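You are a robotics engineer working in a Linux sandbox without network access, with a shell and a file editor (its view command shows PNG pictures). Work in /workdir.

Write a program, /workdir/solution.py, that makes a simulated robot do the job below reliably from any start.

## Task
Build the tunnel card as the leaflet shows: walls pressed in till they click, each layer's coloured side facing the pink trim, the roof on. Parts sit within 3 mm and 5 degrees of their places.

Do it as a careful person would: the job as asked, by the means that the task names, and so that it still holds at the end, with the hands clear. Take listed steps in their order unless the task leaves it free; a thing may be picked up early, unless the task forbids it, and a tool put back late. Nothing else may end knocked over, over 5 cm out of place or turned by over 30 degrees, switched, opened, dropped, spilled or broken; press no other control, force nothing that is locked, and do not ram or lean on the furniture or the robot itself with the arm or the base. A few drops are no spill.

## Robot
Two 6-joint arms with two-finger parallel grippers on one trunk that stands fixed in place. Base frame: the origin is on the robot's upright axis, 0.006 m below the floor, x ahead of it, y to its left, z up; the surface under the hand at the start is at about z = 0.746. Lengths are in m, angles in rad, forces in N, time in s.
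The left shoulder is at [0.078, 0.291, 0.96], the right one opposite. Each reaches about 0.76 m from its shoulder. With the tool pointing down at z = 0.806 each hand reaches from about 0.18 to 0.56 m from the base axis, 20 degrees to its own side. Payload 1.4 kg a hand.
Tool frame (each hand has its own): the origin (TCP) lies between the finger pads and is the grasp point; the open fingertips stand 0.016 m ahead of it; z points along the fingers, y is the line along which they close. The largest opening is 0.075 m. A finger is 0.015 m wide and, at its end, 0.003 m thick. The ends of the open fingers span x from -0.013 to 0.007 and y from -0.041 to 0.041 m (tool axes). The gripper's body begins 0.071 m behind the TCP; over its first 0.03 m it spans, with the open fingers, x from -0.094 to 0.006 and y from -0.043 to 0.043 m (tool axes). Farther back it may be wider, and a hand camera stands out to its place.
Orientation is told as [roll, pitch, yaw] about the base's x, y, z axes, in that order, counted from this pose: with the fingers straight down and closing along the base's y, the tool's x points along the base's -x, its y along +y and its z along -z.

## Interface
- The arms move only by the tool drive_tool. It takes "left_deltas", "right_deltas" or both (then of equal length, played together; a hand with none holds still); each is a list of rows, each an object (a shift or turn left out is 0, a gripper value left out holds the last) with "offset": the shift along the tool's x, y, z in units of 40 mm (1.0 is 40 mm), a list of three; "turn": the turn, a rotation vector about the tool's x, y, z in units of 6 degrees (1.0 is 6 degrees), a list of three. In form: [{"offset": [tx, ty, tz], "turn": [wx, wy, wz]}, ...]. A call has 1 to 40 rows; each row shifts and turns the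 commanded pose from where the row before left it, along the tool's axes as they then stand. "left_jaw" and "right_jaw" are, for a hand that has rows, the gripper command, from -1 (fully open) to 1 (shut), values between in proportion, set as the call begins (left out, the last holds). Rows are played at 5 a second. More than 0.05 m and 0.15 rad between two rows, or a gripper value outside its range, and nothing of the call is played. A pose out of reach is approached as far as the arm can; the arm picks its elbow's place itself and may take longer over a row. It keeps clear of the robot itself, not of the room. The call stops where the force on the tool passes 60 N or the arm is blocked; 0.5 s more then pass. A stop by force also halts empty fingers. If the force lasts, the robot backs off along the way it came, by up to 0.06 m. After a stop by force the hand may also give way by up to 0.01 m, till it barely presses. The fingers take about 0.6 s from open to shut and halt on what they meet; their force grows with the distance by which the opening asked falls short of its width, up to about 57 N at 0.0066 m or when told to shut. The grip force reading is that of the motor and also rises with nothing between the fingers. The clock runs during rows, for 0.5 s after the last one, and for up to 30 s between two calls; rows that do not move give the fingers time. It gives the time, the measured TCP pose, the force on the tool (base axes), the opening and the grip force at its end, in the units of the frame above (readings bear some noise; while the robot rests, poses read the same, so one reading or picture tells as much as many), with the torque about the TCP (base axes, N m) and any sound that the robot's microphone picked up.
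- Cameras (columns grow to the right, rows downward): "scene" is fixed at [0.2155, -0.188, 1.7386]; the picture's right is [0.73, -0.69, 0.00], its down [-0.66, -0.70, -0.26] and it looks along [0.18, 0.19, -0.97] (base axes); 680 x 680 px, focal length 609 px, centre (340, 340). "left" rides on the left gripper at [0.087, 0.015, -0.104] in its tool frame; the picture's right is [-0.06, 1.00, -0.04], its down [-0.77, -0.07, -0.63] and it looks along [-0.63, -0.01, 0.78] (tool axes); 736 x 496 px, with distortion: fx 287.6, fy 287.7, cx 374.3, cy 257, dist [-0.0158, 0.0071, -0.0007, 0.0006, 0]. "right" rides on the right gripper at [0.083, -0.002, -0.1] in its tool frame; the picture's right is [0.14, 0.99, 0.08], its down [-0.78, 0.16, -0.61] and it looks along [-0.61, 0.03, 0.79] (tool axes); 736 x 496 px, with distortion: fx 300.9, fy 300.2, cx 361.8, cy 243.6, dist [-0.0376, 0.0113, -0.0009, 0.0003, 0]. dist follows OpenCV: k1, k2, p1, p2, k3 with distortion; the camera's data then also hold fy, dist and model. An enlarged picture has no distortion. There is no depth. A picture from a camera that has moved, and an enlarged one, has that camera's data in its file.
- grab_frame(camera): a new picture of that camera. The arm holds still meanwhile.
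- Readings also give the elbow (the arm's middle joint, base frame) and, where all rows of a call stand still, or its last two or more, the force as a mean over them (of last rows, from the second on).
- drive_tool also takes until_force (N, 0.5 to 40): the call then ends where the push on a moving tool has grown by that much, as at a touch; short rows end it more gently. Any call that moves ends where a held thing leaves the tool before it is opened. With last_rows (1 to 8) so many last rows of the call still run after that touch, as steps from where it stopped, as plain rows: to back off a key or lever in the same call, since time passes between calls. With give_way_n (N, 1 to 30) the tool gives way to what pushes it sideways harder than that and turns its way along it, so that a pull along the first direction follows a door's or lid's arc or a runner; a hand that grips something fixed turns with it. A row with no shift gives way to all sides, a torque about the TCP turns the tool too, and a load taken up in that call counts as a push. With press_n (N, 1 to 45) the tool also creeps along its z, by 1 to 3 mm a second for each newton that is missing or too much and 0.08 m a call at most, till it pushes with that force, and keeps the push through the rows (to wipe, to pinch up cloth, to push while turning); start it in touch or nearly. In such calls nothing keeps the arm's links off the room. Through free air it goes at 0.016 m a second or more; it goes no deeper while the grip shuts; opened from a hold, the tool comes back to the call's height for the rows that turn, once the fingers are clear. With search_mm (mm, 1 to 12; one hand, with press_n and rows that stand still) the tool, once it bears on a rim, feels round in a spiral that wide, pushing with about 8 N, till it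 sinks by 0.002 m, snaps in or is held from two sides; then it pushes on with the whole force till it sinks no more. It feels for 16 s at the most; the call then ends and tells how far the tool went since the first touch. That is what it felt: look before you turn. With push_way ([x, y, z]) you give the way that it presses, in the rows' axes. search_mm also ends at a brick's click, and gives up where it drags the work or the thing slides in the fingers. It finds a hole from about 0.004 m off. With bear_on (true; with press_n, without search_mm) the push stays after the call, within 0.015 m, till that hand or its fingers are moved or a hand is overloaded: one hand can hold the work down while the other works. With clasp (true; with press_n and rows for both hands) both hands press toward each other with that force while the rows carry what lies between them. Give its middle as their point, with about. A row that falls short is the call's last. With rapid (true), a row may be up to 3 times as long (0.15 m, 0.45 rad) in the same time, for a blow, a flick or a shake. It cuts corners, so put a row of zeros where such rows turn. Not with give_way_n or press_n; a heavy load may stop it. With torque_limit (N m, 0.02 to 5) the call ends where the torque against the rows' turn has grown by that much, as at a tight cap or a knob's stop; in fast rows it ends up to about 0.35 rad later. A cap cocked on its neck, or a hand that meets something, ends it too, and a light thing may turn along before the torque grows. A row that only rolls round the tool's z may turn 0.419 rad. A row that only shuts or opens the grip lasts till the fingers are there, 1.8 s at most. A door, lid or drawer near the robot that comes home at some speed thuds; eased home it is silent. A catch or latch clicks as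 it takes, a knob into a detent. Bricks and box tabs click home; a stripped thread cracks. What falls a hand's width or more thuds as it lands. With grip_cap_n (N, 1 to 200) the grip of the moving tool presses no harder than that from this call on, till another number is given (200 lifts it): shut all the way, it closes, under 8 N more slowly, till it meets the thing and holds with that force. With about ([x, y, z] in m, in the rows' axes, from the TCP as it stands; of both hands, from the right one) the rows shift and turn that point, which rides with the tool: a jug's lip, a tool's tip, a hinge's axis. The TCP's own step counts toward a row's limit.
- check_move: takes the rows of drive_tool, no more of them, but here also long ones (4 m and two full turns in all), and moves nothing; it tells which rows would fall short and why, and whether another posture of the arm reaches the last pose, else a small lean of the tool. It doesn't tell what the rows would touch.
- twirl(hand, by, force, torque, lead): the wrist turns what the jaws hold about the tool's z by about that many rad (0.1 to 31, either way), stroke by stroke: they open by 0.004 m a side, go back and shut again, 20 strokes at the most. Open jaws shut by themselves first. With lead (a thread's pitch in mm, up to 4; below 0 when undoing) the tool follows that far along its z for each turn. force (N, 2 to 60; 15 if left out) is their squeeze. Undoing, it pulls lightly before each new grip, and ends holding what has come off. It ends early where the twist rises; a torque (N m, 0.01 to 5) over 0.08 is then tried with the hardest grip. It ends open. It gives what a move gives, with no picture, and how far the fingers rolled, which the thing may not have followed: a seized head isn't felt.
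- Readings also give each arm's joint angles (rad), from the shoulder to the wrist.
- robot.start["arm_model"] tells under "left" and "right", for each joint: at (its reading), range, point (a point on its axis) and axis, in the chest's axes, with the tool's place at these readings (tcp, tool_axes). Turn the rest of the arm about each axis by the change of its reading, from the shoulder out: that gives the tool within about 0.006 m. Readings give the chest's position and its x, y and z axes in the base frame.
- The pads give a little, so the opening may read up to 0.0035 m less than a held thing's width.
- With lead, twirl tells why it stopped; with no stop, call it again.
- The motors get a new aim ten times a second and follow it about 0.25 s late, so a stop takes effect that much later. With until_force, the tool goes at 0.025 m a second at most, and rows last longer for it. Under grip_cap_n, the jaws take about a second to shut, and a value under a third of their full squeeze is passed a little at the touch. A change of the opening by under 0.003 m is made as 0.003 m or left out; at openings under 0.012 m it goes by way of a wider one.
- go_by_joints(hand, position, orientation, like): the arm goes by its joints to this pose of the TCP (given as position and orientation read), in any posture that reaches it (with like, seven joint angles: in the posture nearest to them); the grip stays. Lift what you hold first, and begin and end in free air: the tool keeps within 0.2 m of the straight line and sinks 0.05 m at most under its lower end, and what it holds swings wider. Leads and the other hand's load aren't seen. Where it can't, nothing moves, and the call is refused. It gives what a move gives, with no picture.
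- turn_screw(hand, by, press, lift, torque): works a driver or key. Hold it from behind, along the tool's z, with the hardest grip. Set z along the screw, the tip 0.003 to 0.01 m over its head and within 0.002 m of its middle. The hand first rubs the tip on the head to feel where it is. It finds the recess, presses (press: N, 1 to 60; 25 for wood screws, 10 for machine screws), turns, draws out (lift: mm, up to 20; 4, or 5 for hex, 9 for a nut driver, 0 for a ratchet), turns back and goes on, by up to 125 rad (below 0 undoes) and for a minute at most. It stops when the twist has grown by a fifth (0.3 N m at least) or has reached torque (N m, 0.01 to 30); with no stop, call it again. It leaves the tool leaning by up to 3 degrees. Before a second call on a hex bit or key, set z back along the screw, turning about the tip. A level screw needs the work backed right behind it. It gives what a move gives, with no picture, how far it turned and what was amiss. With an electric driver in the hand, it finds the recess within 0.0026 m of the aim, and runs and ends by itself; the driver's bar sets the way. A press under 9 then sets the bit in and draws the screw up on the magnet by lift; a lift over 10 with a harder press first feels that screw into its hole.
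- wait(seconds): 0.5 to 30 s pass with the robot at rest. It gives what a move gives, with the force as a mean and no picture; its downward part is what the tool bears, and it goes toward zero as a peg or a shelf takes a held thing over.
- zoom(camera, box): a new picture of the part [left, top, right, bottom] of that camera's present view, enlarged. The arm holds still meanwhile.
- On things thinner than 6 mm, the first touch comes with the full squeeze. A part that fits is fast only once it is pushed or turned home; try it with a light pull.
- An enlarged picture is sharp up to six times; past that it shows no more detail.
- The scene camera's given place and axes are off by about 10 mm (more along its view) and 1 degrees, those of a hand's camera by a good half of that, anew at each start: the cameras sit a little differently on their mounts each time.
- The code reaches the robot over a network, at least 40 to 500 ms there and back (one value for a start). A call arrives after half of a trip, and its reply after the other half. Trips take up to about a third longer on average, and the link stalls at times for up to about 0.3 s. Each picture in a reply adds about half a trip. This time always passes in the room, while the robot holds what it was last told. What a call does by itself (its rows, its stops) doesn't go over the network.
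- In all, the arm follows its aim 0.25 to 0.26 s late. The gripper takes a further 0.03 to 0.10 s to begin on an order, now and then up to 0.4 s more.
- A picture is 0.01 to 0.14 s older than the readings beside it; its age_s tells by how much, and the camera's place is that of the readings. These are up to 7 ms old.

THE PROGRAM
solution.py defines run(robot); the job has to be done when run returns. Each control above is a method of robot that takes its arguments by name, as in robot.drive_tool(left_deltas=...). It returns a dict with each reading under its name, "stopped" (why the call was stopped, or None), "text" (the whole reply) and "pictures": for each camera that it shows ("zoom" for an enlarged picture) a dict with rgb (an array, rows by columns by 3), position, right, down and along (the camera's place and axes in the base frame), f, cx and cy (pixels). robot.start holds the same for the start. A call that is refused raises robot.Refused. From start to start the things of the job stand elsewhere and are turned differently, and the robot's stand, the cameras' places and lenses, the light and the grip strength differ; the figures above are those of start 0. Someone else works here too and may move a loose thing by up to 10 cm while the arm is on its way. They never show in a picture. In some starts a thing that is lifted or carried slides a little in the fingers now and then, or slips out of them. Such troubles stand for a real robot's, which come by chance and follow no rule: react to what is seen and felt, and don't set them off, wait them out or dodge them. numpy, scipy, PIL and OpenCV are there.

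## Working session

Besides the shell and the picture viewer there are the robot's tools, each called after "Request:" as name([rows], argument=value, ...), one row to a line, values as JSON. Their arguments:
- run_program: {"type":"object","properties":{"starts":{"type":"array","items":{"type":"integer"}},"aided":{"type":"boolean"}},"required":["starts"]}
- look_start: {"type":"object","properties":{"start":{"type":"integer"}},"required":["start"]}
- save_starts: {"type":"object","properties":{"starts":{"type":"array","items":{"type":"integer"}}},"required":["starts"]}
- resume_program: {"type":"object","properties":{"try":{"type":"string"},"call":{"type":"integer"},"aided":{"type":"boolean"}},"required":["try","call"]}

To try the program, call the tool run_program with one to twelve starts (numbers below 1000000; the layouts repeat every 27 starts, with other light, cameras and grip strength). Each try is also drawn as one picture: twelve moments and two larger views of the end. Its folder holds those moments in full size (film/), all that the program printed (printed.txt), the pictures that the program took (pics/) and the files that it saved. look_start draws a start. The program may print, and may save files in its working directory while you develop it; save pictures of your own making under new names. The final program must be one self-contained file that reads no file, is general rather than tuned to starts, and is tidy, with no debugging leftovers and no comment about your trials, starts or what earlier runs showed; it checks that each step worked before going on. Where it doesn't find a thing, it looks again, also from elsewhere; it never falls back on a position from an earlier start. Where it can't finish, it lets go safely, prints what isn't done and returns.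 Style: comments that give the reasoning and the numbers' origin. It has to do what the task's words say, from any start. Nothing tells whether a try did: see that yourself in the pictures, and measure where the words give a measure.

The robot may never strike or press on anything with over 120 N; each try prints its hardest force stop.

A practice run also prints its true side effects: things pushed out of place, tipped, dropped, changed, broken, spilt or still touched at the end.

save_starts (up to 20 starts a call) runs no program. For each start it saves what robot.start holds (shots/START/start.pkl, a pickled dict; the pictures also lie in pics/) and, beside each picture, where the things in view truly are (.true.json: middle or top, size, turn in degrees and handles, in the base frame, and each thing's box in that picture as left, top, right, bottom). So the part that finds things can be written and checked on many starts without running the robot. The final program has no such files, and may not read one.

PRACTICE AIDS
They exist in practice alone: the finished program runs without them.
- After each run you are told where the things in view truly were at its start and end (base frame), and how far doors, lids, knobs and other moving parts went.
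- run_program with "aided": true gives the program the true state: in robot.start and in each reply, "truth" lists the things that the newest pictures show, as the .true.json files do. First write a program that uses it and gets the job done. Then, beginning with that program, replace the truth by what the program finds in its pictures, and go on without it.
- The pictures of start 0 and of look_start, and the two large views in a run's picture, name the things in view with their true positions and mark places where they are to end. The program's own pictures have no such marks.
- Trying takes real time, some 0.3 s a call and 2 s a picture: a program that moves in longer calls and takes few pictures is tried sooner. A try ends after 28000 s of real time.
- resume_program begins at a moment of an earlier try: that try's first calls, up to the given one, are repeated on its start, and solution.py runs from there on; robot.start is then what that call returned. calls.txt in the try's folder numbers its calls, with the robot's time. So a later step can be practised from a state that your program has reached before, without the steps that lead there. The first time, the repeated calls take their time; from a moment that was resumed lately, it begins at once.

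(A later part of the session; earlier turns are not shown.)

View /workdir/runs/110_start203/film.png

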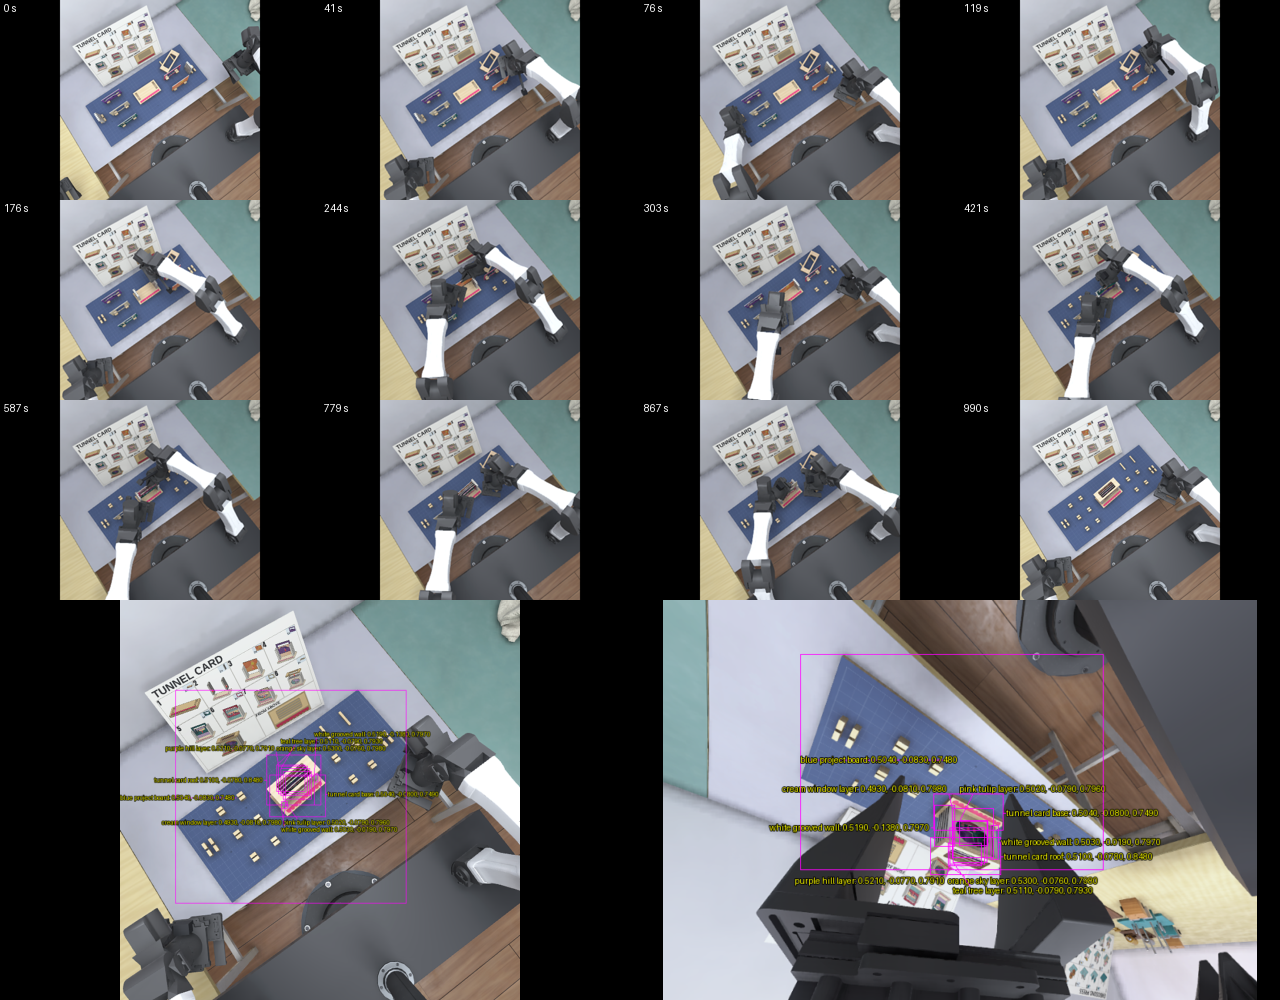

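View /workdir/runs/110_start210/film.png

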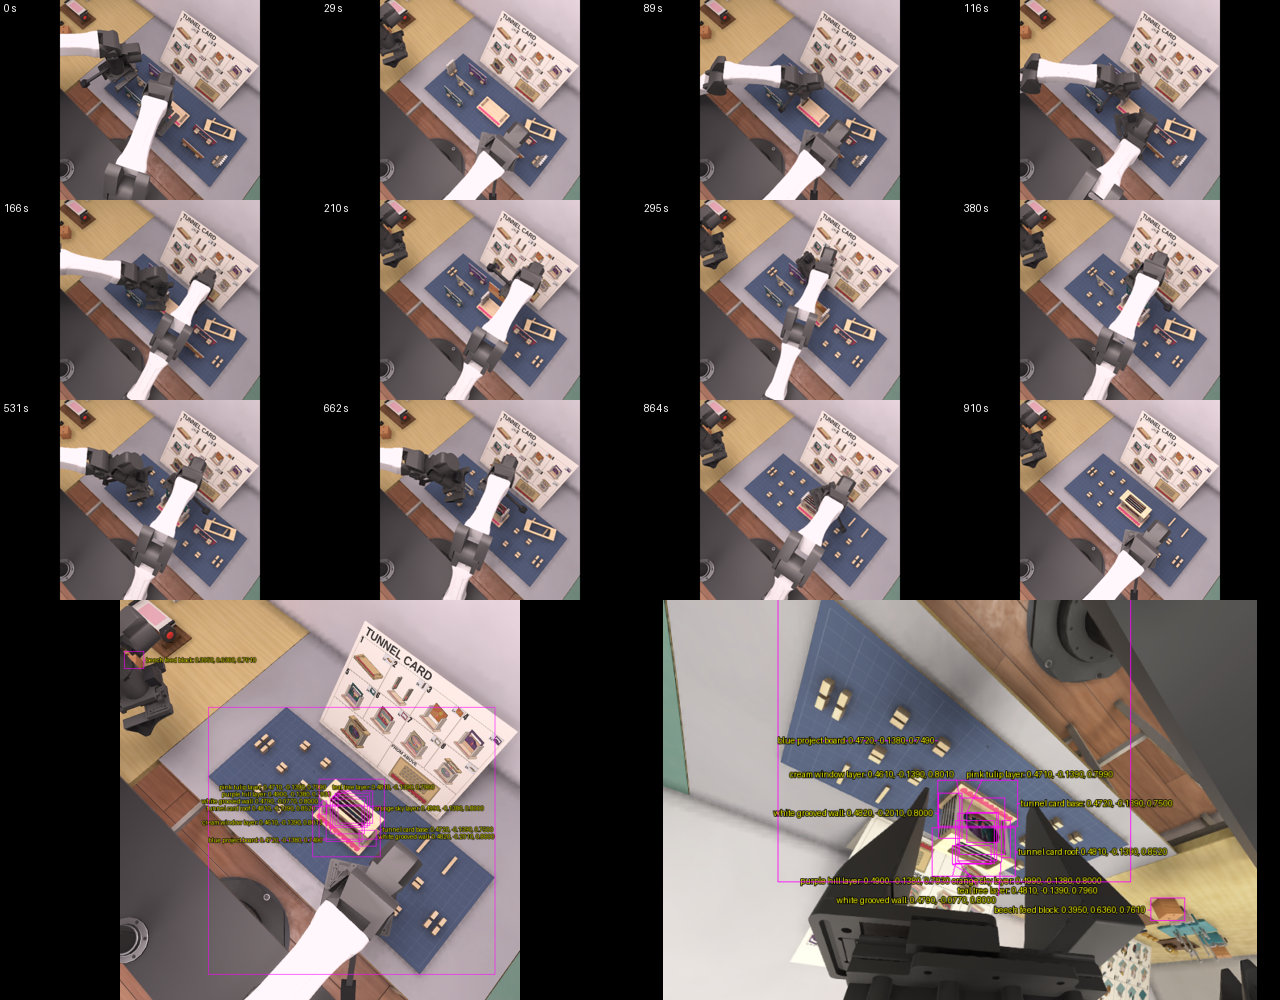

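```bash
cd /workdir && for s in 194 197 199; do echo "106_$s: $(cat runs/106_start$s/printed.txt | tr '\n' '|')"; done; grep -n "print(" solution.py; echo; sed -n '/^def run/,$p' solution.py; echo ----; sed -n 1,25p solution.py; cmp solution.py runs/110_start213/solution.py && echo "tested file is the present one"; grep -n "open(\|pickle\|imwrite\|np.load" solution.py
```

```text
106_194: Setback: the right arm was stopped in row 6 (right hand): the held thing left the tool; the commanded pose is now the measured one.|The tunnel card is built.|
106_197: Setback: the right arm was stopped in row 6 (right hand): the held thing left the tool; the commanded pose is now the measured one.|The tunnel card is built.|
106_199: Setback: the pink layer is not to be seen in the fingers.|Setback: the pink layer is not to be seen in the fingers.|Setback: the pink layer is not to be seen in the fingers.|Setback: the pink layer is not to be seen in the fingers.|Setback: the pink layer is not to be seen in the fingers.|Not built in: pink layer, cream layer, roof|
1976:            print(f"Setback: {trouble}.")
1996:        print("Not built in:", ", ".join(part.name for part in missing))
1998:        print("The tunnel card is built.")

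def run(robot):
    cell = Cell(robot)
    build(cell)
----
"""Builds the tunnel card: both walls pressed into the base till they click, the five layers slid
down their grooves with the coloured side towards the pink trim, and the roof set on top.

The parts have about half a millimetre of play, while the arms' readings are off by millimetres
and degrees. So everything is measured in pictures from the hands' cameras, against the board's
grid: one hand carries a part while the other watches it go in. Each step is checked by sight,
feel or sound, and after a mishap the part is looked for again and the step is repeated.
"""
from collections import namedtuple
from functools import lru_cache
from itertools import permutations, product

import cv2
import numpy as np
from scipy.linalg import block_diag
from scipy.spatial.distance import cdist
from scipy.spatial.transform import Rotation

DEG = np.pi / 180


# ---------------------------------------------------------------------------------------------
# Poses are 4 x 4 matrices. A "step" is six numbers: a shift and a rotation vector.
# ---------------------------------------------------------------------------------------------

tested file is the present one
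```

```bash
cd /workdir && grep -n -B22 -A14 "print(" solution.py | sed -n 1,130p; for s in $(seq 202 213); do echo "$s scene pictures: $(ls runs/110_start$s/pics | grep -c 'scene.png')  other words in calls: $(awk '{$1=$2=$3=""; print}' runs/110_start$s/calls.txt | sort -u | tr -s ' \n' ' ')"; done
```

```text
1954-    spots = np.array(list(product(range(-120, 121, 20), range(-300, 301, 20), [14])))
1955-    for spot in sorted(spots, key=lambda spot: np.linalg.norm(spot - wish)):
1956-        above = pose(spot, levelled(part.T)[:3, :3]) @ inverse(arm.grip)
1957-        down = shifted(above, -spot[2] * UP)
1958-        if effort(cell, arm, [above, down], 75, ignore=[part]) < 6 \
1959-                and cell.clearance(arm, above, grip=(part, arm.grip)) > 12:
1960-            cell.travel(arm, above)
1961-            arm.move(down, pace=3)
1962-            if part.T[2, 3] < 8:
1963-                break
1964-    let_go(arm)
1965-
1966-
1967-def persist(cell, task, *arguments, remedy=None):
1968-    """Try a task up to five times, with a remedy after each mishap. Tells whether it worked."""
1969-    for attempt in range(5):
1970-        try:
1971-            if attempt and remedy:
1972-                remedy(cell, *arguments)
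1973-            task(cell, *arguments)
1974-            return True
1975-        except (Trouble, cell.robot.Refused) as trouble:
1976:            print(f"Setback: {trouble}.")
1977-        # Something unseen is in the way by then, and more tries would only ram it.
1978-        if cell.jolts > 2:
1979-            break
1980-    return False
1981-
1982-
1983-def build(cell):
1984-    going = persist(cell, survey)
1985-    # There are eight parts, but the walls come up again whenever one of them has popped out.
1986-    for _ in range(20):
1987-        missing = [part for part in cell.parts if not part.placed]
1988-        going = going and missing and persist(cell, install, missing[0], remedy=recover)
1989-    # Clearing the hands may be tried more than once too, unless that brings one more jolt.
1990-    cell.jolts = 2
1991-    for arm in sorted(cell.arms, key=lambda arm: arm.held is not None):
1992-        if arm.held and not persist(cell, set_down, arm):
1993-            persist(cell, lambda _: let_go(arm))
1994-        persist(cell, park, arm)
1995-    if missing:
1996:        print("Not built in:", ", ".join(part.name for part in missing))
1997-    else:
1998:        print("The tunnel card is built.")
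1999-
2000-
2001-def run(robot):
2002-    cell = Cell(robot)
2003-    build(cell)
202 scene pictures: 1  other words in calls:  drive_tool grab_frame zoom 
203 scene pictures: 1  other words in calls:  drive_tool grab_frame zoom 
204 scene pictures: 1  other words in calls:  drive_tool grab_frame zoom 
205 scene pictures: 1  other words in calls:  drive_tool grab_frame zoom 
206 scene pictures: 1  other words in calls:  drive_tool grab_frame zoom 
207 scene pictures: 1  other words in calls:  drive_tool grab_frame zoom 
208 scene pictures: 1  other words in calls:  drive_tool grab_frame zoom 
209 scene pictures: 1  other words in calls:  drive_tool grab_frame zoom 
210 scene pictures: 1  other words in calls:  drive_tool grab_frame zoom 
211 scene pictures: 1  other words in calls:  drive_tool grab_frame zoom 
212 scene pictures: 1  other words in calls:  drive_tool grab_frame zoom 
213 scene pictures: 1  other words in calls:  drive_tool grab_frame zoom 
```

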